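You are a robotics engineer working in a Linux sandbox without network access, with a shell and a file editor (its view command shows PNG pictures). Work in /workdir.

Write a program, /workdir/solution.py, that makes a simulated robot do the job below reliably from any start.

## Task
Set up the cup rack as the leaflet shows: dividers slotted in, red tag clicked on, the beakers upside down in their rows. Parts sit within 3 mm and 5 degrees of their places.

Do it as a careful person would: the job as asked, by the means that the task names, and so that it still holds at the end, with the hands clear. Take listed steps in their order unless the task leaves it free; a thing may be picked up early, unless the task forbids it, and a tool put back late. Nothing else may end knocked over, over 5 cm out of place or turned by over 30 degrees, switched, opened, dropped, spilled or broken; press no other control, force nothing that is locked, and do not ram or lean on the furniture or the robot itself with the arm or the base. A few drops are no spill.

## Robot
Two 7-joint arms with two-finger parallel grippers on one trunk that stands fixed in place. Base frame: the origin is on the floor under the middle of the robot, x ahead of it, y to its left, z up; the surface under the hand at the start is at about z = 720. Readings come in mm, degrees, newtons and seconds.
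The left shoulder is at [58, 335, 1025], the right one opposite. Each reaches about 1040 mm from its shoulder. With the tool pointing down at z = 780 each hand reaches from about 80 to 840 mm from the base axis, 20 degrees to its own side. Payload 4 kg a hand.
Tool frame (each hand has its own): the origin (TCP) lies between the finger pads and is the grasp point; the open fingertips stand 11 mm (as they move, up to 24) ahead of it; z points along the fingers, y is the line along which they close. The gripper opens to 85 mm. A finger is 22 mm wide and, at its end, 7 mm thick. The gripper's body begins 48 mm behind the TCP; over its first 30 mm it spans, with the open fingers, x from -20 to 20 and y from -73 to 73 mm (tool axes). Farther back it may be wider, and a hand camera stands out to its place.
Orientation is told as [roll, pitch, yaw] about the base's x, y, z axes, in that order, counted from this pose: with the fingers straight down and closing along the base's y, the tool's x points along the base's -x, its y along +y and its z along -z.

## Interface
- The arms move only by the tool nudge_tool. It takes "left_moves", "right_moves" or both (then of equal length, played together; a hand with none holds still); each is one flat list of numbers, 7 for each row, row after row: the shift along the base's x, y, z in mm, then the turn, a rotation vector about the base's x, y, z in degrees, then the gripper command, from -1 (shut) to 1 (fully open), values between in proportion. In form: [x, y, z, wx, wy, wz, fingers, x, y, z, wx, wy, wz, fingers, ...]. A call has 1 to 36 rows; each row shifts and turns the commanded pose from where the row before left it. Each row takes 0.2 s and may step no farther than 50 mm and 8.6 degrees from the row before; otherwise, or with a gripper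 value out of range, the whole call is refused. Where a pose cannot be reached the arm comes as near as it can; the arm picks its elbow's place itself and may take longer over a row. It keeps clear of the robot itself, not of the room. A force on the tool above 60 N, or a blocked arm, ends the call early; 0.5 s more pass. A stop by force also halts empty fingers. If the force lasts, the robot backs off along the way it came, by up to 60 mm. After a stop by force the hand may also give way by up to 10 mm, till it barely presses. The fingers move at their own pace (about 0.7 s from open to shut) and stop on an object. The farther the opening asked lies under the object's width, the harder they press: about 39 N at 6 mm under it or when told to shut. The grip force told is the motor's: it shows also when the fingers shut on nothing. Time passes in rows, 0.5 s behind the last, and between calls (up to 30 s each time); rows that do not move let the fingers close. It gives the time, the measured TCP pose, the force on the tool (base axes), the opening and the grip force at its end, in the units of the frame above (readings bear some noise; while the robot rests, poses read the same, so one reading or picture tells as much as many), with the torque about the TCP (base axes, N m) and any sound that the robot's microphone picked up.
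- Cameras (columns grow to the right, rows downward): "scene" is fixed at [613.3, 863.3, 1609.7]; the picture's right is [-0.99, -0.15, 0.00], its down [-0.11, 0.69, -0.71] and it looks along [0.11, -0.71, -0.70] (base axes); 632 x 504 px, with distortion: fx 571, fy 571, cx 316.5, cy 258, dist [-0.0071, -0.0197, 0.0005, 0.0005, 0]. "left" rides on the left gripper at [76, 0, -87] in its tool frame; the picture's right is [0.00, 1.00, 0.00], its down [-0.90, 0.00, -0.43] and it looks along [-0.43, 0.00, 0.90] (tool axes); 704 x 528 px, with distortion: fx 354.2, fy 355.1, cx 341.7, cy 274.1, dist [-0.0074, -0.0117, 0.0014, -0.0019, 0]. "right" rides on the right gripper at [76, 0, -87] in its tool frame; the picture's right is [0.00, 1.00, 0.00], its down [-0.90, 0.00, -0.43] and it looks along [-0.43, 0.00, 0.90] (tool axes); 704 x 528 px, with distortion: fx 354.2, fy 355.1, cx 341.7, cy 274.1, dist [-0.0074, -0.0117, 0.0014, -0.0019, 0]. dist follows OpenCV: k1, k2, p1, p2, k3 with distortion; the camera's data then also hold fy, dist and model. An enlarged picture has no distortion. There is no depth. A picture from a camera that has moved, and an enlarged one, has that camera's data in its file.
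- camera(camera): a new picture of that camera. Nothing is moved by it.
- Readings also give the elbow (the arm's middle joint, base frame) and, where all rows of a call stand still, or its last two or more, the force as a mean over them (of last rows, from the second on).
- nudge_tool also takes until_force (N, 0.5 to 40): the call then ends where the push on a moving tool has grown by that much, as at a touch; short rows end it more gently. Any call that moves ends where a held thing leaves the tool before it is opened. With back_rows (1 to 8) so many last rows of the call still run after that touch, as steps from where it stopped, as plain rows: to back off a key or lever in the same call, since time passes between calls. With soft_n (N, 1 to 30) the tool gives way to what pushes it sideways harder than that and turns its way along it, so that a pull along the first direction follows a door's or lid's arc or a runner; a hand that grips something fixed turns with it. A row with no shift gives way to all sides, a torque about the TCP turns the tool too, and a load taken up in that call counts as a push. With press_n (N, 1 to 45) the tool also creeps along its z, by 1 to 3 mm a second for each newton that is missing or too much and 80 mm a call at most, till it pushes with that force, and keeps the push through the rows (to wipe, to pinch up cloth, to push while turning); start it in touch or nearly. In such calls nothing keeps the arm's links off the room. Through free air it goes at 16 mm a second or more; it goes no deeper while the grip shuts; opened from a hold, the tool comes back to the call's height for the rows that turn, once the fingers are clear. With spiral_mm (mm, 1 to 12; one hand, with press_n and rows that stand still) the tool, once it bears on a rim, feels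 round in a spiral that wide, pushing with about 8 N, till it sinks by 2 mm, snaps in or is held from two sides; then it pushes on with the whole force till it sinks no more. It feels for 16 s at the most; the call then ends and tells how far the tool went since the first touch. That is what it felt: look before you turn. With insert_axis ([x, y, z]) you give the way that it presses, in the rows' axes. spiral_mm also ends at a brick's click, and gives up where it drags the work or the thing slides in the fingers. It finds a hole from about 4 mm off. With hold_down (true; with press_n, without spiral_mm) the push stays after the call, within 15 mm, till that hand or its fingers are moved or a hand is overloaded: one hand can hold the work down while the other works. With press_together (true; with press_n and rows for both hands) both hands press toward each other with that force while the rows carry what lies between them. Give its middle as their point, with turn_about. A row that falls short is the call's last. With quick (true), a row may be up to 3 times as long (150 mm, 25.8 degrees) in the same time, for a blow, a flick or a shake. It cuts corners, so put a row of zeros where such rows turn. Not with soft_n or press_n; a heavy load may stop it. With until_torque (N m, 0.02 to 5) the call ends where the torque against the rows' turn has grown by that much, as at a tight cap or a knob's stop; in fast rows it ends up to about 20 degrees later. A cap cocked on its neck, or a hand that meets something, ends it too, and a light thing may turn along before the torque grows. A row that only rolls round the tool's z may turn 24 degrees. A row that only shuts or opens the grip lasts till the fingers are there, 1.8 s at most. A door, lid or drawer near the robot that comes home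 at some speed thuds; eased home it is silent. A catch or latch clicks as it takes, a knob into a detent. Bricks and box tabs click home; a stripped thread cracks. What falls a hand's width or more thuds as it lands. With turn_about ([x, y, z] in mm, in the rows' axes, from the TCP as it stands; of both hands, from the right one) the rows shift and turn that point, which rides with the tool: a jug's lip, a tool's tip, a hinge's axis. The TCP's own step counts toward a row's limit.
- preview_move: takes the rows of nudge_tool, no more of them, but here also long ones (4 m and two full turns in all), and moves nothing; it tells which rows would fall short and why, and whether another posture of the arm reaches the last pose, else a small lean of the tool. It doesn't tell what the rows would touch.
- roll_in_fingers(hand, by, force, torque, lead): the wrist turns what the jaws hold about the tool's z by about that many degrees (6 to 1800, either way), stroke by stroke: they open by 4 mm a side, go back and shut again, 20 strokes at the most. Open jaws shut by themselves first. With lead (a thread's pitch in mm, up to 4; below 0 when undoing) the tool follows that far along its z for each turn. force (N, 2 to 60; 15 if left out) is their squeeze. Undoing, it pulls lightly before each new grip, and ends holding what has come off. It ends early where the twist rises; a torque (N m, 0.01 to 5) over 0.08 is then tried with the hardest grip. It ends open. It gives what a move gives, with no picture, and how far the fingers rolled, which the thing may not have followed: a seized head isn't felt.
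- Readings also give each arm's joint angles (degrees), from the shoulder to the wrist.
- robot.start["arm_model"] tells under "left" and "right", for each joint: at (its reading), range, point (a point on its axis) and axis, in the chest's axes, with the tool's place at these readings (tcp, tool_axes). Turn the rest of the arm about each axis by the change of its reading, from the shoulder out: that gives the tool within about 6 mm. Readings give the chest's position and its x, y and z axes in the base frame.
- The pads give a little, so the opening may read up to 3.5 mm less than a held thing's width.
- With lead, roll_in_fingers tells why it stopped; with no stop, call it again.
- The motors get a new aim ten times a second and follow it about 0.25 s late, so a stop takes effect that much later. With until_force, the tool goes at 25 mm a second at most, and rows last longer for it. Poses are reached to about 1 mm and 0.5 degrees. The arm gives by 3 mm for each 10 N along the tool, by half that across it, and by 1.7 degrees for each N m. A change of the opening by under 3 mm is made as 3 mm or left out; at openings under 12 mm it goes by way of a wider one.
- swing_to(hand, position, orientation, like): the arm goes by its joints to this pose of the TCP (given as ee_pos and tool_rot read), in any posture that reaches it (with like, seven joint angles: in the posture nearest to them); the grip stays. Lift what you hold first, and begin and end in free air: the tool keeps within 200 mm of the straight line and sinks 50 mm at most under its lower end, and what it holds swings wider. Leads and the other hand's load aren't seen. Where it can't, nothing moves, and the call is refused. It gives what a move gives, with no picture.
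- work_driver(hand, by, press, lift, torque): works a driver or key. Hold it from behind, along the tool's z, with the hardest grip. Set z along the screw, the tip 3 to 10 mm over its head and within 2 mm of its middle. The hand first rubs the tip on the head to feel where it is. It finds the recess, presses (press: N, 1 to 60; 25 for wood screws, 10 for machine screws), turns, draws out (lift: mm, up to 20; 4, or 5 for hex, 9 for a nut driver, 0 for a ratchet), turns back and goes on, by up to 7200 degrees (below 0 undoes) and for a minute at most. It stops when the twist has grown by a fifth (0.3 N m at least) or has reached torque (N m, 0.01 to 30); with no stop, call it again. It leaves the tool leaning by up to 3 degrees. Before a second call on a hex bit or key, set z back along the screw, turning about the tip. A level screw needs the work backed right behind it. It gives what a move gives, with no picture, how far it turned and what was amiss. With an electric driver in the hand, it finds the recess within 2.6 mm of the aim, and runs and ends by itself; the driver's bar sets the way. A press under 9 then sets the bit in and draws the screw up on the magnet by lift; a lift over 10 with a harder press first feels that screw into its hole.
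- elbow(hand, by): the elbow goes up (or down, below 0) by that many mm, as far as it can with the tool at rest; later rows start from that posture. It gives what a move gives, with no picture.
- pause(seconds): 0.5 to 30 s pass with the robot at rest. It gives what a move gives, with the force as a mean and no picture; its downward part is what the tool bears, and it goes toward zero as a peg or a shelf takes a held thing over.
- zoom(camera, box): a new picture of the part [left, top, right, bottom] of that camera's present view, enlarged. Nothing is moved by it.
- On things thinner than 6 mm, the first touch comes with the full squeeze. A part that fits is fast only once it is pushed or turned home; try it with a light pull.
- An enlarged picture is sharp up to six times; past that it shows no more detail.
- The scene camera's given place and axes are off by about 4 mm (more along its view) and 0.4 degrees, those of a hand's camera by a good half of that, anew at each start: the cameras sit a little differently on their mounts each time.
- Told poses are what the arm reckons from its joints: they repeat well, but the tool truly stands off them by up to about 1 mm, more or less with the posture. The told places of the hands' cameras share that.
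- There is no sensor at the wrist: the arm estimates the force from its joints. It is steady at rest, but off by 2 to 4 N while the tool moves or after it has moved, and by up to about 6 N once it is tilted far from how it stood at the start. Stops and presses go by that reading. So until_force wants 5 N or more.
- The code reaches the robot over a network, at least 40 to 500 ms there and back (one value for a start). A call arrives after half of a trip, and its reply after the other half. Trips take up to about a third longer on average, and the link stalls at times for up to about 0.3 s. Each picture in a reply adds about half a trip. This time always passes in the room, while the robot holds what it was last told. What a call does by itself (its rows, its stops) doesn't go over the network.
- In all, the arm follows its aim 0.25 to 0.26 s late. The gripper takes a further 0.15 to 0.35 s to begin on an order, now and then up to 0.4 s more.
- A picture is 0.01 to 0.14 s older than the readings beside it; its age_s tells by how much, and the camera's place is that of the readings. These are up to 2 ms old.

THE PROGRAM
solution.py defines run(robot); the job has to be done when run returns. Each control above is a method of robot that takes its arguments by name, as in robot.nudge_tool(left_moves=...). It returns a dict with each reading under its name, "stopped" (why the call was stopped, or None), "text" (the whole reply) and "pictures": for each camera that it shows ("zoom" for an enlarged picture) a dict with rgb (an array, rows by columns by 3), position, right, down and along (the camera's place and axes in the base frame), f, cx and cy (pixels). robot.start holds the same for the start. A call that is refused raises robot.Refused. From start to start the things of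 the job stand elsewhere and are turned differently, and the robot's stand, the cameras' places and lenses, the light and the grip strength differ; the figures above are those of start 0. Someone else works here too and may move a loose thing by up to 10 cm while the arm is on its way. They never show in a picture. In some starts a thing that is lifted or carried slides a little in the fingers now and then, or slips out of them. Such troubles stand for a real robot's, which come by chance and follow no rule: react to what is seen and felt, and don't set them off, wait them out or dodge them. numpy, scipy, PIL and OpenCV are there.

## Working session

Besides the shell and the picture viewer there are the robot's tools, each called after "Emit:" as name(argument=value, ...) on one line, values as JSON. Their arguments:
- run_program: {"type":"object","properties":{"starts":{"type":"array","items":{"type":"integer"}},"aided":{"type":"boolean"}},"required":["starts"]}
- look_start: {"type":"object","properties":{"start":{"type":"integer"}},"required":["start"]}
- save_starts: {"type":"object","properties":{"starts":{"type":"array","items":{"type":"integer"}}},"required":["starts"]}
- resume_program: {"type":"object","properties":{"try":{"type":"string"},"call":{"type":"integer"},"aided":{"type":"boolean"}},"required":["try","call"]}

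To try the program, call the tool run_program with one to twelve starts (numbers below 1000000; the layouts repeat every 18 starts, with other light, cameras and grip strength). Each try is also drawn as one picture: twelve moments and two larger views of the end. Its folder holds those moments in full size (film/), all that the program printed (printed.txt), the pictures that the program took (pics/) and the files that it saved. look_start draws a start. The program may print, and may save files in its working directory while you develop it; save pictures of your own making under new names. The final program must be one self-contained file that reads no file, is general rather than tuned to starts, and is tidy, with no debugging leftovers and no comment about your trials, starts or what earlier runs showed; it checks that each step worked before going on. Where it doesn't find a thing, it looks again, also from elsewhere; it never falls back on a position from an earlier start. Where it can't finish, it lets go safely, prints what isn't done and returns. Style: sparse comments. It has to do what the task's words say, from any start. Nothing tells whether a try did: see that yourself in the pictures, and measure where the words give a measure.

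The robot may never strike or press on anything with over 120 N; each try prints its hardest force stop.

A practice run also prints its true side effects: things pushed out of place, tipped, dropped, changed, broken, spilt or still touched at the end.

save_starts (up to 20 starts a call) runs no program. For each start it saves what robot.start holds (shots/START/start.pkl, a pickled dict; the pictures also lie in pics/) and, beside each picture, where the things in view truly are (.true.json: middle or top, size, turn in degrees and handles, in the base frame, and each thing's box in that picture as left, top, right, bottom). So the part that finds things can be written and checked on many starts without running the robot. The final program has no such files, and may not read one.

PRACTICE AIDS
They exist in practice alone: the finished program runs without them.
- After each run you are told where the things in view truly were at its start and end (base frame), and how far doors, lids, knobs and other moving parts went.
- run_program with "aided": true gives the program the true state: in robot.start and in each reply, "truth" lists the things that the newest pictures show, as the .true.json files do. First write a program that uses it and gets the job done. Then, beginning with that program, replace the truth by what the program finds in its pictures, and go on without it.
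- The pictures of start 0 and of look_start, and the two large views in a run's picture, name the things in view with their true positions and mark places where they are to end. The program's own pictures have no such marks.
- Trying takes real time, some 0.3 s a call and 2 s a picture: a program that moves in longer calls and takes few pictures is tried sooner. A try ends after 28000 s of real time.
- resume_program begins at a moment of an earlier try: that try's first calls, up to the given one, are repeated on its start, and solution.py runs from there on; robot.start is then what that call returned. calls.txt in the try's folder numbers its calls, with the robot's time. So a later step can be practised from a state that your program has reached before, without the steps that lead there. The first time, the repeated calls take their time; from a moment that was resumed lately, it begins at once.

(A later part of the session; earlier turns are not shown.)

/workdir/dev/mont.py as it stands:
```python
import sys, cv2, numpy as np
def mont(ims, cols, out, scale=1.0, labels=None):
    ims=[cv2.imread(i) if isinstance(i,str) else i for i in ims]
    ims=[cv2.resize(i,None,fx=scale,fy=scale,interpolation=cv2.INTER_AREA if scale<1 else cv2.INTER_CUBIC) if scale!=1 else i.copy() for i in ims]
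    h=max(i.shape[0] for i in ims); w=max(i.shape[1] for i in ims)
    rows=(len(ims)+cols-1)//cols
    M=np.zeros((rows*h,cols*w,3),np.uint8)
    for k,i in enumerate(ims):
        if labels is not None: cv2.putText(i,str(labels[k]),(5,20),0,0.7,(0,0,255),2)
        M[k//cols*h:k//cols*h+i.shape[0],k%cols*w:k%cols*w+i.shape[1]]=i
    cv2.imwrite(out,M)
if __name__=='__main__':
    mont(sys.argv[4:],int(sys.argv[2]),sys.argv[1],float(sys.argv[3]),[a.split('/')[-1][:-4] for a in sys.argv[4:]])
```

```bash
cd /workdir; cat dev/lib.py dev/ed.py; grep -n "TROUBLE\|rack \[\|seated" runs/029_start107/log.txt | head -60
```

```text
import glob,json,pickle,sys,os,time
for f in sorted(glob.glob('/workdir/dev/src/*.py')): exec(compile(open(f).read(),f,'exec'))
sys.path.insert(0,'/workdir/dev')
from mont import mont
from base import load
def yaw(P): return round(float(heading(P[:3,0])),2)
def draw(view,items,im=None,s=1):
    if im is None:
        im=np.ascontiguousarray(view.rgb[...,::-1]).astype(np.uint8)
        if s!=1: im=cv2.resize(im,None,fx=s,fy=s,interpolation=cv2.INTER_CUBIC)
    for pts,c in items:
        for u,v in (view.project(pts)+0.5)*s-0.5:
            if abs(u)<5000 and abs(v)<5000: cv2.circle(im,(int(u*16),int(v*16)),10,c,-1,cv2.LINE_AA,4)
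    return im
def part_pts(view,p):
    e=ring_edges(p.kind) if p.kind in ROWS else outline(view,p.kind,p.pose)
    return apply(p.pose,e.points)
def offline(path, joints=None):
    d=pickle.load(open(path,'rb'))
    class R:
        start=d['start']
        class Refused(Exception): pass
    b=(globals().get('Job') or Survey)(R)
    w=b.world
    w.rack,w.tray=d['rack'],d['tray']; w.loose=[Part(k,p) for k,p in d['loose']]; w.room=ConvexHull(d['room'])
    for a,q in zip(b.arms,joints or d['joints']): setq(a,q)
    return b
def setq(a,q):
    a.joints=np.array(q,float); a.pose=a.aim=a.chain(a.joints[None])[0][0]
def why(b,ways):
    for arm in b.arms:
        own=[w for w in ways if w.arm is arm and in_reach(arm,w.poses)]
        if not own: continue
        tried,tr,reached=led(arm,own)
        o=b.other(arm)
        c,near,beads=track_costs(b.world,arm,tr,o.beads(o.joints))
        for k,w in enumerate(tried):
            print(arm.side,w.poses[0][:3,3].round(),k%2,'reach',reached[k],'cost %.1f'%c[k],'near %.0f'%near[k],'slack %.0f'%arm.slack(tr[k]).min(),'room %.0f'%(-b.world.outside(beads[k])+15-BEAD_RADII).min(),'trunk %.0f'%(TRUNK[0].distance(beads[k])-BEAD_RADII).min(),'step %.0f'%abs(np.diff(tr[k],axis=0)).max(),tr[k,-1].round())
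exec(open('/workdir/dev/x_dbg.py').read().split('def checkpoint')[0])
def state(run,i=-1):
    return _rich(pickle.load(open(sorted(glob.glob(f'/workdir/runs/{run}/state_*.pkl'))[i],'rb')))
def desc(w):
    e=lambda p: Rotation.from_matrix(p[:3,:3]@np.diag([1.,-1,-1])).as_euler('ZYX',degrees=True)[:2].round()
    return w and f"{w.arm.side[0]} c{w.cost:.1f} {e(w.poses[1])}->{e(w.poses[-1])} at {w.poses[-1][:3,3].round()}{' SWING' if w.posture is not None else ''}"
log=print
import re
def joints_at(job,run,call):
    for l in open(f'/workdir/runs/{run}/log.txt'):
        if l.startswith('  #') and 'q [' in l:
            if int(l[3:].split()[0])>call: break
            setq(job.arms['right' in l[:30]],[float(x) for x in re.search(r'q \[(.*?)\]',l).group(1).split()])
def views_of(run, job=None):
    """views by call number"""
    calls=[l.split() for l in open(f'/workdir/runs/{run}/calls.txt')]
    calls=[(int(c[0]),c[3]) for c in calls if len(c)>3 and c[3] in('zoom','camera')]
    pics=[p for p in sorted(glob.glob(f'/workdir/runs/{run}/pics/*.png')) if not os.path.basename(p).startswith('000')]
    calls=calls[-len(pics):]
    return {n:p for (n,_),p in zip(calls,pics)}
def try_study(job,kind,place,views,out=None):
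    it=iter(views); job.close_look=lambda *a: next(it,None)
    p=job.study(kind,np.array(place,float)); print('  =>',p and (p.kind,show(p.pose),p.stray))
    if out and p:
        fs=[]
        for i,v in enumerate(views):
            cv2.imwrite(f'/tmp/s{i}.png',draw(v,[(apply(p.pose,outline(v,p.kind,p.pose).points),(0,255,255))])); fs.append(f'/tmp/s{i}.png')
        os.system(f'python3 /workdir/dev/mont.py {out} {min(len(fs),3)} 0.8 '+' '.join(fs))
    return p
def ckpt(run,name): return _rich(pickle.load(open(f'/workdir/runs/{run}/{name}.pkl','rb')))
def true_view(job,path):
    """a saved picture with the camera error and jaws of the arm that took it"""
    pic=load(path); v=View(pic); log_=open(os.path.dirname(path)+'/../calls.txt').read()
    best=None
    for arm in job.arms:
        lens=frame(arm.lens.eye); lens[:3,:3]=arm.lens.axes
        cam=frame(v.eye); cam[:3,:3]=v.axes
        tool=cam@inverse(lens)
        if best is None or SIDE_OF.get(path)==arm.side: best=(arm,tool)
    arm,tool=best
    return View(pic,tool[:3,:3]@arm.camera_error,jaw_solids(tool,85) if 'zoom' not in path else [])
SIDE_OF={}
def run_views(run,job,ns):
    V=views_of(run); side={}; last='left'
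    for l in open(f'/workdir/runs/{run}/log.txt'):
        if l.startswith('  #'): side[int(l[3:].split()[0])+1]=l.split()[3]
    for n in ns: SIDE_OF[V[n]]=side.get(n,'left')
    return [true_view(job,V[n]) for n in ns]
def sub(f,a,b,n=1):
    f='/workdir/dev/src/'+f
    s=open(f).read(); assert s.count(a)>=1,(f,a); open(f,'w').write(s.replace(a,b,n))
11:rack [725.53, -113.0, 718.83] ypr [-89.85, 0.09, 0.27]
25:  rack [725.1, -117.04, 719.31] ypr [-90.21, -0.08, -0.01] share 0.88
26:  rack [726.53, -112.83, 718.93] ypr [-89.88, -0.11, 0.07] share 0.79
38:  rack [724.98, -117.59, 719.62] ypr [-90.26, -0.0, -0.06] share 0.90
39:  rack [725.77, -113.24, 719.68] ypr [-89.63, 0.03, -0.12] share 0.87
40:seated back long divider [0.14, 0.9, 0.07] ypr [0.11, 0.08, 0.76] share 0.72
55:  rack [725.1, -117.69, 718.61] ypr [-90.21, -0.06, -0.18] share 0.87
56:  rack [725.49, -113.11, 719.71] ypr [-89.82, 0.14, 0.12] share 0.85
68:  rack [724.94, -117.45, 718.86] ypr [-90.18, -0.01, -0.16] share 0.91
69:  rack [725.49, -113.14, 719.89] ypr [-89.85, 0.15, 0.16] share 0.90
70:seated front long divider [0.11, -0.29, 0.12] ypr [-0.09, -0.15, 0.47] share 0.73
83:  rack [727.18, -117.68, 718.94] ypr [-90.2, -0.07, -0.39] share 0.80
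84:  rack [724.73, -113.92, 719.5] ypr [-89.79, -0.13, 0.02] share 0.79
95:  rack [726.69, -117.58, 719.55] ypr [-90.12, -0.05, -0.11] share 0.79
96:  rack [724.8, -113.66, 719.07] ypr [-89.81, -0.05, 0.02] share 0.85
97:seated right short divider [-0.05, -0.59, 1.02] ypr [0.14, -0.03, 0.35] share 0.83
108:  rack [726.97, -117.7, 719.05] ypr [-90.18, -0.17, -0.01] share 0.86
109:  rack [724.83, -113.68, 719.75] ypr [-89.88, 0.12, 0.05] share 0.76
120:  rack [727.19, -117.83, 719.07] ypr [-90.19, -0.21, -0.0] share 0.88
121:  rack [724.83, -125.15, 719.85] ypr [-89.92, 0.03, -0.02] share 0.76
122:seated middle short divider [0.04, -0.12, 3.57] ypr [0.04, 1.53, -0.13] share 0.45
123:TROUBLE middle short divider: it is not to be seen in its place
127:  rack [725.75, -112.54, 718.95] ypr [-89.84, 0.14, 0.21] share 0.96
155:  rack [722.66, -111.37, 718.83] ypr [-89.73, 0.06, -0.25] share 0.84
156:  rack [722.16, -104.61, 719.2] ypr [-90.28, -0.06, 0.14] share 0.88
167:  rack [713.86, -106.26, 718.85] ypr [-89.72, 0.12, -0.34] share 0.78
168:  rack [713.29, -110.57, 719.38] ypr [-90.22, -0.11, -0.01] share 0.83
181:  rack [709.34, -107.39, 719.04] ypr [-89.71, 0.02, 0.11] share 0.88
182:  rack [708.8, -111.87, 719.36] ypr [-90.1, -0.07, 0.05] share 0.81
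183:seated middle short divider [-0.04, -0.47, 0.14] ypr [-0.02, 0.13, -0.23] share 0.77
196:  rack [710.77, -111.68, 719.28] ypr [-89.94, -0.02, -0.24] share 0.80
197:  rack [709.11, -107.97, 719.39] ypr [-89.68, -0.12, 0.18] share 0.76
209:  rack [710.96, -111.53, 718.7] ypr [-89.99, -0.17, -0.12] share 0.86
210:  rack [708.62, -108.4, 720.01] ypr [-89.69, 0.08, 0.03] share 0.87
211:seated left short divider [0.13, -0.2, 0.6] ypr [0.04, -0.18, 0.37] share 0.74
249:TROUBLE red tag: the fingers did not close on it
254:  rack [709.82, -106.75, 718.65] ypr [-89.68, 0.14, 0.21] share 0.95
272:  rack [709.22, -110.57, 719.11] ypr [-89.85, -0.18, -0.22] share 0.84
273:  rack [708.48, -111.45, 718.88] ypr [-90.0, 0.0, 0.02] share 0.83
286:  rack [709.54, -110.93, 718.97] ypr [-89.78, -0.09, -0.22] share 0.80
287:  rack [709.21, -111.04, 719.56] ypr [-89.95, -0.04, 0.12] share 0.97
288:seated red tag [0.04, 0.28, 1.09] ypr [-0.21, -0.27, -1.08] share 1.00
299:TROUBLE brown beaker 1: the right hand did not arrive (stopped in row 7 (right hand): the held thing left the tool; the commanded pose is now the measured one)
305:  rack [709.77, -107.04, 718.54] ypr [-89.6, 0.11, 0.21] share 0.95
357:  rack [709.18, -108.01, 719.49] ypr [-89.66, 0.05, -0.04] share 0.93
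367:  rack [709.16, -108.21, 719.0] ypr [-89.63, 0.02, -0.08] share 0.91
368:seated brown beaker 1 [0.93, -2.11, 0.55] ypr [-0.0, -0.0, -0.0] share 0.95
377:  rack [709.34, -108.15, 717.91] ypr [-89.64, -0.13, 0.03] share 0.91
386:  rack [709.23, -108.12, 719.15] ypr [-89.61, 0.01, -0.08] share 0.91
387:seated brown beaker 1 [1.27, 0.03, 0.52] ypr [-0.0, -0.0, -0.0] share 0.94
397:  rack [709.26, -107.92, 718.8] ypr [-89.62, -0.07, 0.16] share 0.95
407:  rack [709.28, -108.34, 718.37] ypr [-89.62, -0.17, 0.15] share 0.92
408:seated brown beaker 2 [0.36, 0.17, 0.65] ypr [-0.0, -0.0, -0.0] share 0.94
418:  rack [709.31, -107.58, 719.16] ypr [-89.59, 0.01, 0.07] share 0.95
427:  rack [709.02, -108.0, 719.32] ypr [-89.58, 0.05, 0.02] share 0.89
428:seated brown beaker 3 [-0.39, 0.19, 0.57] ypr [-0.0, -0.0, -0.0] share 0.94
430:TROUBLE brown beaker 4: it was not found
433:  rack [709.73, -106.91, 718.85] ypr [-89.57, 0.12, 0.17] share 0.94
458:  rack [709.0, -107.88, 719.68] ypr [-89.59, 0.11, 0.25] share 0.74
459:  rack [709.1, -110.55, 720.3] ypr [-90.05, -0.09, -0.02] share 0.90
```

```bash
cd /workdir; cat dev/rep.py; python3 dev/rep.py 029_ | cut -c1-260; du -sh runs; df -h /workdir | tail -1
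```

```text
import sys,glob,re
for d in sorted(sum([glob.glob(f'/workdir/runs/{a}*') for a in sys.argv[1:]],[])):
    L=open(d+'/log.txt').read().splitlines()
    print('==',d.split('/')[-1], [l for l in L if l.startswith('  #')][-1][:14])
    offs=[]; g=0
    for i,l in enumerate(L):
        if l.startswith('seated'):
            v=eval(re.search(r'\[.*?\]',l).group(0)); sh=float(l[-4:])
            n=l.split(' [')[0][7:]
            offs.append(f"{n.split()[0][0]}{n.split()[1][0] if 'beaker' not in n else ''}{(v[0]**2+v[1]**2)**.5:.1f}"+(f"/z{v[2]:.1f}" if 'beaker' not in n else '')+(f"({sh})" if sh<0.8 else ''))
        if l.startswith('  gripped'): g=float(l.split()[-1])
        if 'left the tool' in l and l.startswith('  #'): print('    slip after',round(float(l.split()[1])-g,1),'s')
        if 'it sank and bears' in l: offs.append('SPIRAL'); continue
        if l.startswith(('TROUBLE','TRUE')) and 'left the tool' not in l or l.startswith('  #') and 'left the tool' in l or ('heard' in l and 'snap' not in l) or (l.startswith('  #') and 'stopped' in l and 'as much as was asked' not in l):
            print('   ',re.sub(r'q \[.*?\]','',l)[:200])
        if l.startswith('  held'):
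            v=eval(re.search(r'\[.*?\]',l).group(0)); r=eval(re.findall(r'\[.*?\]',l)[1])
            if max(map(abs,v))>3.5 or max(map(abs,r))>3 or float(l.split("share")[1][:5])<0.75: print('   ',l)
    print('   ',' '.join(offs))
    p=open(d+'/printed.txt').read()
    if 'Traceback' in p: print('   ',p.strip().splitlines()[-3:])
== 029_start100   #363 638.5 m
    TROUBLE white beaker 1: it is not where it was taken to be
    TRUE 0.8 68.7 0.9 69.3 0.7 1.0 1.3 1.5 2.6 2.5 1.5 1.5
    bl0.1/z0.2(0.73) fl0.3/z0.2(0.75) rs0.8/z0.9 ms0.4/z0.3(0.74) ls0.5/z0.3(0.78) rt0.3/z0.7 b0.7 b1.1 b1.4 b2.0 b1.2 g1.1 g0.9 g0.7 g1.3 w1.7 w1.1 w0.4 w0.7 b0.4 b0.7 b1.2 b1.4 g0.8 g0.8 g1.0 g1.5 w2.1 w1.4 w0.4 w0.5
== 029_start101   #376 598.2 m
      held [-0.24, -1.76, -4.04] ypr [0.29, 1.14, 0.23] share 0.92 views 2
      held [0.31, -0.4, -1.83] ypr [0.3, -0.39, -4.71] share 0.94 views 2
      held [1.74, 1.11, -5.88] ypr [0.0, 0.0, -0.0] share 0.96 views 1
      held [1.61, 0.95, -4.2] ypr [0.0, 0.0, -0.0] share 1.00 views 1
    TRUE 1.1 68.0 0.4 68.8 1.0 0.6 1.1 0.9 0.9 1.7 1.4 1.5
    bl0.2/z0.1(0.78) fl0.2/z0.5 rs1.1/z0.5 ms0.2/z0.3 ls0.6/z0.5 SPIRAL rt0.8/z1.8 b0.8 b0.1 b0.5 b1.7 g1.3 g2.4 g2.4 g0.6 g1.1 g0.8 w0.3 w1.7 w1.1 w0.8 b1.0 b0.3 b0.9 b2.1 g0.6(0.78) g0.5(0.79) g1.4 g1.4 w0.2 w1.4 w1.1 w1.3
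== 029_start102   #831 1789.4 
    TROUBLE red tag: the fingers did not close on it
      held [1.6, 3.69, 0.26] ypr [-0.0, 0.0, -0.0] share 1.00 views 1
    TROUBLE green beaker 3: the rack is no longer where it was
    TROUBLE green beaker 3: it does not go in
    TROUBLE green beaker 3: the rack is no longer where it was
    TROUBLE white beaker 3: the rack is no longer where it was
    TROUBLE white beaker 3: the rack is no longer where it was
    TROUBLE white beaker 3: the rack is no longer where it was
    TROUBLE white beaker 3: the rack is no longer where it was
    TROUBLE white beaker 3: the rack is no longer where it was
    TROUBLE white beaker 3: the rack is no longer where it was
    slip after 4.8 s
      #776 1660.3 move right 14 rows to [654.3 -54.  860.3] off [-1.4  0.1 -0.6] 0.21 w 35.3 F [0.7 0.8 4.1]   stopped in row 14 (right hand): the held thing left the tool; the commanded pose is now the m
    TRUE 68.4 1.6 1.4 67.6 0.9 0.9 1.5 1.4 1.0 1.6 2.2 1.8
    bl1.0/z0.1(0.77) fl0.3/z0.5(0.75) rs1.0/z-1.1 ms0.5/z0.8 ls0.4/z0.6 rt0.6/z2.4 b0.7 b0.8 b1.0 b0.8 g2.1 g1.2 g1.3 g2.7 g0.8 g2.3 g1.1 w0.9 w0.9 w1.8 w1.5 b0.4 b1.1 b1.4 b0.9 g0.9 g1.5 g0.9 g1.2 w0.9 w1.0 w1.3 w1.0
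== 029_start103   #356 724.3 m
    TRUE 68.7 0.7 1.5 69.3 0.9 0.7 1.2 1.3 1.0 1.0 0.5 0.4
    bl0.4/z0.1(0.75) fl0.2/z-0.3(0.73) rs0.7/z-0.5(0.69) ms0.1/z0.6(0.78) ls0.1/z0.3 rt0.2/z1.1 b1.3 b1.0 b1.4 b1.4 g1.0 g0.9 g0.7 g1.5 w1.0 w0.3 w0.8 w0.4 b1.6 b0.7 b1.0 b2.0 g0.7 g0.7(0.78) g0.5 g1.7 w0.9 w0.4 w1.1 w1.1
== 029_start104   #366 697.5 m
    TRUE 68.1 0.6 1.3 67.7 1.2 1.0 1.3 1.6 1.9 1.6 0.5 0.5
    bl0.8/z-0.4(0.65) fl0.8/z0.3(0.73) rs0.5/z0.2 ms0.1/z-0.2 ls0.5/z0.4 rt0.4/z1.5 b1.6 b0.2 b1.8 b0.4 g0.6 g0.9 g1.1 g0.6 w1.0 w1.4 w0.6 w0.4 b2.1 b0.8 b1.8 b0.8 g0.9(0.79) g1.3 g1.1 g1.2(0.78) w1.0 w1.3(0.77) w0.7(0.78) w0.9
== 029_start105   #452 987.9 m
    slip after 3.4 s
      #16 36.9 move right 18 rows to [ 602.6 -470.4  837.7] off [170.  237.9  -1.1] 85.28 w 0.0 F [-2.   0.  -0.9]   stopped in row 4 (right hand): the held thing left the tool; the commanded pose is now 
      held [3.79, 0.58, -0.25] ypr [0.37, -0.19, 0.26] share 0.98 views 2
    slip after 3.9 s
      #322 738.6 move right 12 rows to [ 496.3 -523.4  860.4] off [-49.1 -70.1  -0.4] 12.93 w 36.8 F [-2.   0.4  0.4]   stopped in row 8 (right hand): the held thing left the tool; the commanded pose is n
      held [-2.71, 1.34, -12.47] ypr [0.0, -0.0, 0.0] share 0.97 views 1
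      held [-3.48, -0.97, -4.91] ypr [0.0, -0.0, 0.0] share 0.95 views 1
      held [3.81, 1.27, 1.4] ypr [-0.0, 0.0, -0.0] share 1.00 views 1
      held [3.59, -0.77, 1.17] ypr [-0.0, 0.0, -0.0] share 1.00 views 1
    TRUE 69.3 0.9 0.8 69.2 0.8 0.6 1.1 0.9 1.7 0.4 1.6 0.5
    bl0.2/z0.2(0.78) fl0.4/z0.5(0.76) rs0.2/z0.9 ms0.3/z0.4 ls0.1/z0.1 rt0.2/z1.2 b0.9 b1.0 b1.0 b1.1 g1.0 g0.3 g1.2 g5.0 g0.3 w1.0 w1.3 w1.7 w2.0 w1.2 b0.6 b0.6 b0.9 b1.6 g0.9 g0.5 g1.5 g0.8 w0.4 w1.0 w1.5 w1.4
== 029_start106   #361 664.2 m
    TRUE 1.4 68.7 0.7 68.7 0.7 0.5 1.6 0.6 1.3 0.5 1.6 0.6
    bl0.5/z-0.2(0.64) fl0.8/z0.1(0.77) rs0.3/z0.0 ms0.3/z0.6 ls0.2/z0.8(0.78) rt0.3/z1.1 b1.0 b1.1 b0.5 b0.8 g2.0 g0.3 g0.6 g0.8 g0.8 w1.4 w1.0 w1.3 w0.5 b1.0 b1.2 b1.0 b1.0 g0.6 g0.4 g1.0 g0.7 w0.9 w1.0 w1.3 w0.8
== 029_start107   #553 1162.1 
      held [-0.48, -0.67, -14.1] ypr [0.1, -0.94, 0.48] share 0.68 views 2
    TROUBLE middle short divider: it is not to be seen in its place
      held [2.31, 1.47, 11.78] ypr [0.11, 1.65, -0.19] share 0.49 views 2
      held [-1.46, -0.66, -11.47] ypr [-0.09, 0.12, 0.02] share 0.68 views 2
    TROUBLE red tag: the fingers did not close on it
    slip after 4.2 s
      #217 514.4 move right 16 rows to [771.4 -11.2 859.3] off [ -61.4 -222.2    1.2] 21.38 w 35.0 F [-0.6  1.3 -1.7]   stopped in row 7 (right hand): the held thing left the tool; the commanded pose is n
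      held [1.93, 0.25, -4.03] ypr [0.0, 0.0, -0.0] share 0.96 views 1
    TROUBLE brown beaker 4: it was not found
    TRUE 1.4 67.6 68.1 0.5 1.1 1.5 1.8 2.1 2.2 2.6 0.0 1.1
    bl0.9/z0.1(0.72) fl0.3/z0.1(0.73) rs0.6/z1.0 ms0.1/z3.6(0.45) SPIRAL ms0.5/z0.1(0.77) ls0.2/z0.6(0.74) rt0.3/z1.1 b2.3 b1.3 b0.4 b0.4 b0.6 g0.9 g1.5 g2.0 g2.3 g1.5 g1.5 w3.0 w1.9 w1.8 w0.5 w1.5 b1.1 b0.6 b0.7 b0.8 g0.6 g1.3 g1.7 g2.0 w1.5 w1.6 w0.3 w2.0
== 029_start108   #824 3063.3 
      held [1.1, 0.71, -3.88] ypr [0.01, 0.39, 0.08] share 0.90 views 2
    slip after 3.0 s
      #261 458.6 move right 11 rows to [720.4  -5.  880.4] off [  27.  -146.7   -0.1] 12.26 w 37.2 F [ 0.5  0.  -0.2]   stopped in row 5 (right hand): the held thing left the tool; the commanded pose is n
    slip after 2.9 s
      #324 557.8 move right 15 rows to [651.7  63.6 870.4] off [ -32.1 -182.5   -0.2] 21.71 w 36.3 F [ 0.3 -1.4 -0.4]   stopped in row 7 (right hand): the held thing left the tool; the commanded pose is n
      #325 558.9 move right 1 rows to [ 619.6 -118.9  870.2] off [-0.1  0.  -0.2] 0.10 w 56.3 F [ 0.6 -1.6  0.4]    heard: crash
    TROUBLE white beaker 4: it was not found
    TROUBLE white beaker 4: it was not found
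    TROUBLE white beaker 4: it was not found
    bl0.5/z0.1(0.72) fl0.6/z0.1(0.76) rs0.5/z0.5 ms0.3/z0.6 ls0.5/z0.6 rt0.2/z0.9 b0.1 b0.5 b1.7 b0.6 g0.3 g0.1 g0.4 g1.0 w0.1 w0.9 w0.9
    ['stopped: the white beaker 4 could not be put in', 'Traceback', 'not done: white beaker 4']
4.7G	runs
/dev/vda        252G  6.5G   75G   8% /
```

```bash
cd /workdir; sed -n 98,135p runs/029_start107/log.txt | cut -c1-230; ls runs/029_start107/*.pkl | head -12; sed -n 425,460p runs/029_start107/log.txt | cut -c1-260
```

```text
CHECKPOINT 73
  #74 153.2 move left 12 rows to [745.1 131.  847.7] off [ 0.4 -0.2  0.4] 0.11 w 20.1 F [ 3.6 -0.9  2. ] q [ 47.  64.  67.  75. -74.  56.  38.]   
take short left cost 3.5 [755.23, 128.78, 746.98] ypr [-12.14, 0.0, -0.0] -> [755.55, 128.44, 747.03] ypr [-11.91, 0.0, -0.0] share 1.00 hold [-10.35, 0.0, 29.2] ypr [0.0, -25.0, 180.0] 3
  #76 154.6 move left 1 rows to [745.4 130.6 806.2] off [-0.  -0.1 -0.3] 0.23 w 20.1 F [ 2.1 -1.3  1.6] q [ 47.  68.  66.  77. -78.  53.  41.]   
  #77 156.6 move left 6 rows to [745.4 130.6 776.2] off [-0.  -0.5 -0. ] 0.23 w 20.1 F [1.7 0.5 2. ] q [ 46.  70.  64.  77. -80.  50.  42.] {'until_force': 8}  
  #78 157.9 move left 1 rows to [745.4 130.6 776.2] off [ 0.1 -0.1 -0. ] 0.34 w 2.7 F [1.1 0.9 2.4] q [ 46.  70.  64.  77. -80.  50.  42.]   
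  gripped at 157.9
  #79 159.2 move left 3 rows to [745.4 130.6 791.2] off [ 0.8 -0.3  0.6] 0.29 w 3.0 F [ 2.2 -1.   1. ] q [ 46.  68.  64.  77. -79.  52.  42.] {'until_force': 25}  
  #80 162.5 move left 13 rows to [ 716.4 -117.5  836.2] off [ 0.1  0.6 -0.6] 0.50 w 3.0 F [ 1.8 -1.3 -0.5] q [ 57.  78.  78.  39. -64.  69. -21.]   
  side view (array([ 630.4, -275.1,  994.5]), np.float64(5.7)) now True 5.2
  rack [726.97, -117.7, 719.05] ypr [-90.18, -0.17, -0.01] share 0.86
  rack [724.83, -113.68, 719.75] ypr [-89.88, 0.12, 0.05] share 0.76
  held [-0.48, -0.67, -14.1] ypr [0.1, -0.94, 0.48] share 0.68 views 2
  notches 0.0 -0.4
  #83 170.1 move left 1 rows to [ 717.9 -116.5  836.2] off [ 0.4 -0.3  0.1] 0.05 w 3.0 F [ 1.9 -0.8  0.7] q [ 57.  77.  77.  38. -64.  69. -20.]   
  #84 172.8 move left 10 rows to [ 717.9 -116.5  789.5] off [ 0.9 -0.2  1.8] 0.20 w 2.7 F [1.9 0.3 4.8] q [ 57.  80.  75.  40. -65.  65. -20.] {'until_force': 8}  
  height -0.1654115802070919
  #85 174.0 move left 2 rows to [ 717.9 -116.5  783.5] off [ 0.9 -0.2  7.8] 0.18 w 2.7 F [-0.4  1.9 11.6] q [ 57.  80.  75.  40. -65.  65. -20.] {'until_force': 18}  
  #86 175.1 move left 2 rows to [ 717.9 -116.5  789.8] off [ 1.  -0.2  1.5] 0.18 w 2.7 F [2.  0.3 4.6] q [ 57.  80.  75.  40. -64.  65. -20.]   
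  #87 176.4 move left 1 rows to [ 717.9 -116.5  789.8] off [ 0.8 -0.3  0.3] 0.18 w 20.1 F [2.8 0.6 0.2] q [ 57.  80.  75.  40. -64.  65. -20.]   
  #88 177.7 move left 3 rows to [ 717.8 -116.3  819.8] off [ 0.3 -0.2  0.6] 0.18 w 20.1 F [ 1.7 -0.9  0.7] q [ 57.  78.  77.  40. -65.  68. -20.]   
  #89 178.6 move left 1 rows to [ 717.8 -116.3  848.1] off [ 0.9  0.1 -0.3] 0.20 w 20.1 F [ 3.8 -0.2  0.1] q [ 56.  76.  77.  38. -63.  70. -21.]   
  rack [727.19, -117.83, 719.07] ypr [-90.19, -0.21, -0.0] share 0.88
  rack [724.83, -125.15, 719.85] ypr [-89.92, 0.03, -0.02] share 0.76
seated middle short divider [0.04, -0.12, 3.57] ypr [0.04, 1.53, -0.13] share 0.45
TROUBLE middle short divider: it is not to be seen in its place
CHECKPOINT 91
  #92 187.7 move left 21 rows to [512.4 334.8 980. ] off [-0.8  0.   0.2] 0.10 w 20.1 F [ 2.1 -0.2  1.2] q [ 52.  38.  87. 102. -46.  71.  45.]   
  #93 190.6 move right 11 rows to [ 678.  -133.9 1035.8] off [-0.5  0.3 -0.5] 0.44 w 85.1 F [-0.8  0.1 -0.4] q [15. 38. -5. 56.  4. 72. -2.]   
  rack [725.75, -112.54, 718.95] ypr [-89.84, 0.14, 0.21] share 0.96
  #95 195.5 move left 8 rows to [ 699.3  182.9 1024.7] off [0.  0.8 0.4] 0.58 w 85.1 F [ 1.6 -0.8  1.2] q [ 40.  52.  73.  57. -56.  86.  28.]   
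  divider shares [np.float64(1.0), np.float64(0.75)]
noted [('short', 764, 166, 747)]
  divider shares [np.float64(0.69), np.float64(0.83), np.float64(1.0), np.float64(0.78)]
noted []
  #97 201.0 move left 5 rows to [767.3  22.8 899.6] off [0.1 0.1 1.5] 0.44 w 85.1 F [ 2.4 -0.7  1.9] q [ 39.  64.  60.  51. -71.  70.  43.]   
  study short [722.16, -119.03, 749.1] ypr [-179.15, 1.78, -0.07] votes [0.4, 0.67] [49.3 67.8] eye [ 799.5    8.6 1012.8]
  #99 206.2 move right 6 rows to [ 690.  -275.2  899.8] off [-0.4 -0.3 -0.3] 0.30 w 85.1 F [-0.4  2.4  0.8] q [ -9.  38. -14.  87.  -4.  33.  21.]   
runs/029_start107/state_008.pkl
runs/029_start107/state_030.pkl
runs/029_start107/state_053.pkl
runs/029_start107/state_073.pkl
runs/029_start107/state_133.pkl
runs/029_start107/state_154.pkl
runs/029_start107/state_209.pkl
runs/029_start107/state_308.pkl
runs/029_start107/state_325.pkl
runs/029_start107/state_341.pkl
runs/029_start107/state_372.pkl
runs/029_start107/state_389.pkl
  #339 772.1 move right 3 rows to [ 770.8 -149.3  831.7] off [ 0.1 -0.4  0.3] 0.14 w 56.6 F [ 0.   1.7 -0.2] q [ -6.  62. -42.  62.  41.  46.  -4.]   
  #340 773.0 move right 1 rows to [ 770.8 -149.3  847.9] off [ 0.3 -0.4 -0.2] 0.10 w 56.6 F [-0.1 -1.2 -0.1] q [ -6.  61. -42.  61.  40.  48.  -3.]   
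  rack [709.02, -108.0, 719.32] ypr [-89.58, 0.05, 0.02] share 0.89
seated brown beaker 3 [-0.39, 0.19, 0.57] ypr [-0.0, -0.0, -0.0] share 0.94
CHECKPOINT 341
TROUBLE brown beaker 4: it was not found
CHECKPOINT 341
  #342 776.8 move right 5 rows to [ 660.1 -125.1 1036.1] off [ 0.1 -1.1 -0.8] 0.14 w 84.7 F [-0.2  0.6 -1.6] q [ -1.  41. -43.  60.  31.  74. -17.]   
  rack [709.73, -106.91, 718.85] ypr [-89.57, 0.12, 0.17] share 0.94
  #344 781.4 move right 7 rows to [ 686.2 -372.7 1036.7] off [-0.2 -0.5 -0.2] 0.18 w 84.7 F [-1.2  1.5  0.3] q [-13.  39. -29.  58.  28.  77. -48.]   
noted [('green', 764, -403, 764), ('green', 764, -329, 763), ('green', 837, -403, 764), ('green', 837, -329, 764), ('white', 618, -478, 761), ('white', 618, -404, 762), ('white', 618, -329, 762), ('white', 765, -477, 762)]
noted [('green', 763, -328, 764), ('green', 836, -329, 763)]
  #346 789.2 move left 13 rows to [ 636.  -219.4  878.9] off [ 0.1 -1.4  0.6] 0.35 w 85.1 F [2.6 0.9 2. ] q [43. 60. -3. 45.  3. 51. -2.]   
  study brown [700.72, -283.67, 767.48] ypr [49.06, 10.37, -12.42] votes [0.2] [5.6] eye [ 660.9 -245.2  992.6]
  #348 793.9 move right 4 rows to [ 712.2 -349.2  893.7] off [-0.4 -1.4  0.2] 0.16 w 84.7 F [ 0.4 -1.1 -1.1] q [-11.  54. -27.  54.  27.  74. -53.]   
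  study brown [702.56, -281.14, 769.62] ypr [-102.67, -17.89, 7.12] votes [0.36] [10.2] eye [ 763.6 -392.4  989.4]
     [701.61, -278.81, 769.77] ypr [-100.83, -20.48, 3.74] ['0.91 7.2', '0.53 0.2']
  #350 805.7 move left 8 rows to [ 491.6 -277.   872.1] off [ 0.3 -1.4  0.7] 0.31 w 85.1 F [ 2.  -0.2  0.9] q [ 74.  49.  23.  84.   8.   9. -30.]   
  study brown [702.19, -284.86, 762.01] ypr [45.16, 7.14, -14.41] votes [0.35] [9.8] eye [ 485.6 -281.4  990.2]
     [701.33, -279.52, 769.69] ypr [48.44, 16.12, -13.47] ['0.90 10.4', '0.60 0.3']
found brown [701.33, -279.52, 769.69] ypr [48.44, 16.12, -13.47] stray mouth -90.78311060646206
  #352 822.5 move right 12 rows to [ 691.9 -263.5  857.7] off [-0.1 -1.5  0.7] 0.43 w 58.1 F [-1.2 -1.8 -1.1] q [ -4.  56. -38.  65.  48.  70.  15.]   
  #353 827.0 move left 14 rows to [512.4 334.8 980. ] off [ 1.6 -3.1  0.3] 0.45 w 85.1 F [ 0.6 -1.2  0.8] q [  7.  17.  10. 100.  -4.  54.   4.]   
  #354 828.7 move left 1 rows to [512.4 334.8 980. ] off [-0.5  1.4  0.2] 0.35 w 85.1 F [ 1.3 -0.9  0.8] q [  7.  16.  10. 101.  -4.  53.   4.]   
take brown right cost 3.5 [701.33, -279.52, 769.69] ypr [48.44, 16.12, -13.47] -> [699.86, -277.09, 769.57] ypr [49.4, 16.12, -13.47] share 0.77 hold [-4.54, 0.0, 37.36] ypr [0.0, -12.0, 180.0] 47
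  #356 830.1 move right 1 rows to [ 691.9 -262.7  835. ] off [ 0.4 -1.4  0.9] 0.25 w 58.1 F [1.7 0.7 0.5] q [ -4.  57. -37.  66.  49.  67.  14.]   
  #357 832.2 move right 7 rows to [ 697.1 -267.3  804.6] off [ 0.6 -2.2  0.4] 0.25 w 58.1 F [-0.6 -0.8  0.3] q [ -5.  60. -37.  67.  51.  65.  13.] {'until_force': 8}  
  #358 834.5 move right 1 rows to [ 697.1 -267.3  804.6] off [ 0.4 -1.3  0.9] 0.25 w 46.0 F [-1.8  0.1  4.1] q [ -5.  60. -37.  66.  51.  65.  13.]   
  gripped at 834.5
  #359 837.4 move right 11 rows to [ 697.  -267.1  855.7] off [ 0.3 -1.1  0.4] 0.15 w 46.0 F [-0.8  0.2 -1.1] q [ -5.  56. -39.  64.  48.  70.  16.] {'until_force': 25}  
  #360 840.2 move right 10 rows to [ 775.3 -212.4  860.3] off [ 0.6 -1.4 -0.2] 0.39 w 46.0 F [ 1.1 -0.6 -0.8] q [ -6.  64. -43.  45.  37.  69.   8.]   
  side view (array([704.3, -46.2, 854. ]), np.float64(7.3)) now False 8.0
  #361 844.7 move left 16 rows to [704.3 -46.2 854. ] off [-1.5  1.4  0.4] 0.12 w 85.1 F [ 2.3 -0.3  1.4] q [ 11.  56. -23. 101.   6. -36.  18.]   
  rack [709.0, -107.88, 719.68] ypr [-89.59, 0.11, 0.25] share 0.74
  rack [709.1, -110.55, 720.3] ypr [-90.05, -0.09, -0.02] share 0.90
  lean ['26:0.32', '16:0.43', '9:0.43', '1:0.81', '1:0.81', '1:0.83', '1:0.77', '12:0.38', '26:0.30']
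```

View /workdir/runs/029_start107/fit_091.jpg

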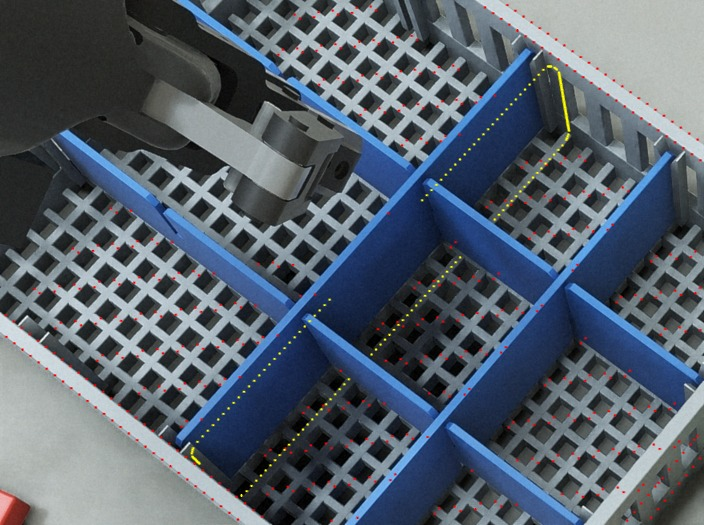

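```bash
cd /workdir; sed -n 135,184p runs/029_start107/log.txt | sed 's/q \[[^]]*\]//' | cut -c1-230; ls runs/029_start107/fit_1[01]*
```

```text
  #99 206.2 move right 6 rows to [ 690.  -275.2  899.8] off [-0.4 -0.3 -0.3] 0.30 w 85.1 F [-0.4  2.4  0.8]    
  study short [721.73, -116.57, 754.41] ypr [179.89, -0.04, -0.46] votes [0.41, 0.72] [50.1 73.1] eye [ 720.3 -268.7 1011.7]
     [721.37, -116.18, 748.56] ypr [-179.99, 0.29, 0.06] ['0.97 0.0', '0.88 0.0']
  #101 219.0 move right 9 rows to [ 560.8 -119.3  895.3] off [-0.7 -0.3 -0.2] 0.44 w 85.1 F [-1.1  0.7  0.6]    
  study short [724.45, -115.82, 753.75] ypr [-179.97, 0.26, -0.52] votes [0.26, 0.47] [31.8 47.8] eye [ 567.6 -114.8 1011.6]
     [720.94, -115.18, 751.93] ypr [-179.86, 0.19, -0.82] ['0.98 0.0', '0.98 0.0']
  #103 235.6 move right 8 rows to [ 747.6 -160.9  900.4] off [-0.4  0.6 -0.1] 0.38 w 85.1 F [0.  0.2 2. ]    
  study short [732.47, -114.04, 752.48] ypr [0.32, -0.75, 1.33] votes [0.21, 0.38] [26.1 37.9] eye [ 779.1 -148.5 1010.9]
     [732.01, -114.79, 751.31] ypr [0.17, -0.13, 0.61] ['0.93 0.0', '0.93 0.0']
found short [732.01, -114.79, 747.97] ypr [0.17, -0.0, 0.0]  mouth 77.8046514313286
  #105 254.8 move right 4 rows to [ 725.7 -114.8  847.3] off [-0.9  0.4 -1.2] 0.44 w 20.5 F [-0.2  0.6 -0.4]    
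take short right cost 1.6 [732.01, -114.79, 747.97] ypr [0.17, -0.0, 0.0] -> [732.01, -113.55, 748.0] ypr [0.18, -0.0, 0.0] share 1.00 hold [-6.34, 0.0, 30.67] ypr [0.0, -15.0, 180.0] 3
  #107 256.1 move right 1 rows to [ 725.7 -113.6  808.7] off [ 0.3 -0.   2. ] 0.25 w 20.5 F [0.4 0.  0.9]    
  #108 258.7 move right 6 rows to [ 725.7 -113.6  778.7] off [-0.3 -0.4  0.1] 0.38 w 20.5 F [-0.8  1.8  0.2]  {'until_force': 8}  
  #109 260.2 move right 1 rows to [ 725.7 -113.6  778.7] off [-0.4 -1.2 -0.2] 0.45 w 2.7 F [ 0.4 -1.2  0.7]    
  gripped at 260.2
  #110 261.4 move right 2 rows to [ 725.7 -113.6  785.6] off [-0.1 -1.1 -0.5] 0.59 w 2.7 F [ 1.5 -2.3 -1.4]  {'until_force': 25}  
  #111 262.7 move right 3 rows to [ 719.2 -112.7  785.6] off [ 1.6 -1.   1.6] 0.23 w 2.7 F [ 2.7 -1.8 -0.4]    
  side view (array([674.9, 112.1, 890.2]), np.float64(6.3)) now True 12.4
  #112 265.9 move left 11 rows to [674.9 112.1 890.2] off [-0.2  0.4 -0.4] 0.47 w 85.1 F [ 1.2  0.1 -0.1]    
  rack [722.66, -111.37, 718.83] ypr [-89.73, 0.06, -0.25] share 0.84
  rack [722.16, -104.61, 719.2] ypr [-90.28, -0.06, 0.14] share 0.88
  held [2.31, 1.47, 11.78] ypr [0.11, 1.65, -0.19] share 0.49 views 2
  notches -0.5 -0.5
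  #115 272.2 move right 1 rows to [ 713.  -114.   785.6] off [1.8 1.5 2.4] 0.23 w 2.7 F [5.4 1.7 2.9]    
  #116 273.1 move right 1 rows to [ 711.7 -115.1  785.6] off [2.3 2.  2.1] 0.11 w 2.7 F [5.8 1.6 0.4]    
  #117 274.9 move right 5 rows to [ 711.7 -115.1  764.3] off [ 2.5  2.6 14.1] 0.36 w 2.7 F [ 0.9 -0.8  0.3]  {'until_force': 8} stopped in row 5 (right hand): the force on the tool changed by as much as was asked; the commanded po
  #118 292.2 move right 1 rows to [ 714.2 -112.5  778.4] off [-0.5 -1.  -0.3] 0.88 w 3.0 F [-2.9  7.1  7.1]  {'press_n': 12, 'spiral_mm': 3, 'insert_axis': [0.0, 0.0, -1.0]}  
  #119 300.2 move right 1 rows to [ 713.7 -113.5  778.1] off [-2.2  5.7  0.5] 1.96 w 2.7 F [ 1.1  1.2 -1.6]  {'press_n': 12, 'spiral_mm': 3, 'insert_axis': [0.0, 0.0, -1.0]} stopped in row 1 (right hand): it sank and bears again, 
  height inf
  #120 301.1 move right 1 rows to [ 711.5 -107.8  785.6] off [ 0.1  0.  -0.6] 0.10 w 2.7 F [ 2.1  3.  -2.5]    
  side view (array([668.5, 118.6, 899.9]), np.float64(5.6)) now True 4.9
  rack [713.86, -106.26, 718.85] ypr [-89.72, 0.12, -0.34] share 0.78
  rack [713.29, -110.57, 719.38] ypr [-90.22, -0.11, -0.01] share 0.83
  held [-1.46, -0.66, -11.47] ypr [-0.09, 0.12, 0.02] share 0.68 views 2
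  notches 0.1 -0.3
  #123 306.0 move right 1 rows to [ 705.8 -108.3  785.6] off [ 2.  -2.3 -0.2] 0.39 w 2.7 F [ 5.1 -0.1 -1.4]    
  #124 306.9 move right 1 rows to [ 704.3 -106.6  785.6] off [ 2.7 -4.2  0.4] 0.37 w 2.7 F [ 3.7 -0.4  0.7]    
  #125 308.1 move right 2 rows to [ 704.3 -106.6  775.8] off [ 2.8 -3.8  2.3] 0.17 w 2.7 F [3.2 0.3 1.3]  {'until_force': 8}  
  height 0.301251225571491
  #126 309.2 move right 2 rows to [ 704.3 -106.6  769.8] off [ 2.9 -3.7  8.1] 0.03 w 2.7 F [-0.1 -1.2  9.3]  {'until_force': 18}  
  #127 310.3 move right 2 rows to [ 704.3 -106.6  776.4] off [ 2.8 -3.7  1.5] 0.07 w 2.7 F [3.5 0.  1.3]    
  #128 312.1 move right 1 rows to [ 704.3 -106.6  776.4] off [ 2.8 -3.6  1.4] 0.10 w 20.1 F [-0.4  0.3 -1.1]    
  #129 313.4 move right 3 rows to [ 704.3 -106.6  806.4] off [-0.5 -3.9 -0.9] 0.12 w 20.1 F [ 1.6 -0.1 -1.2]    
  #130 314.3 move right 1 rows to [ 704.3 -106.6  806.4] off [-0.3 -0.2 -0.3] 0.20 w 20.1 F [1.1 0.4 1.9]    
  #131 315.3 move right 1 rows to [ 704.3 -106.6  847.3] off [-0.1  0.2 -1. ] 0.12 w 20.1 F [ 1.4  2.3 -1.1]    
  rack [709.34, -107.39, 719.04] ypr [-89.71, 0.02, 0.11] share 0.88
  rack [708.8, -111.87, 719.36] ypr [-90.1, -0.07, 0.05] share 0.81
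seated middle short divider [-0.04, -0.47, 0.14] ypr [-0.02, 0.13, -0.23] share 0.77
CHECKPOINT 133
runs/029_start107/fit_100.jpg
runs/029_start107/fit_102.jpg
runs/029_start107/fit_104.jpg
runs/029_start107/fit_106.jpg
runs/029_start107/fit_113.jpg
runs/029_start107/fit_114.jpg
```

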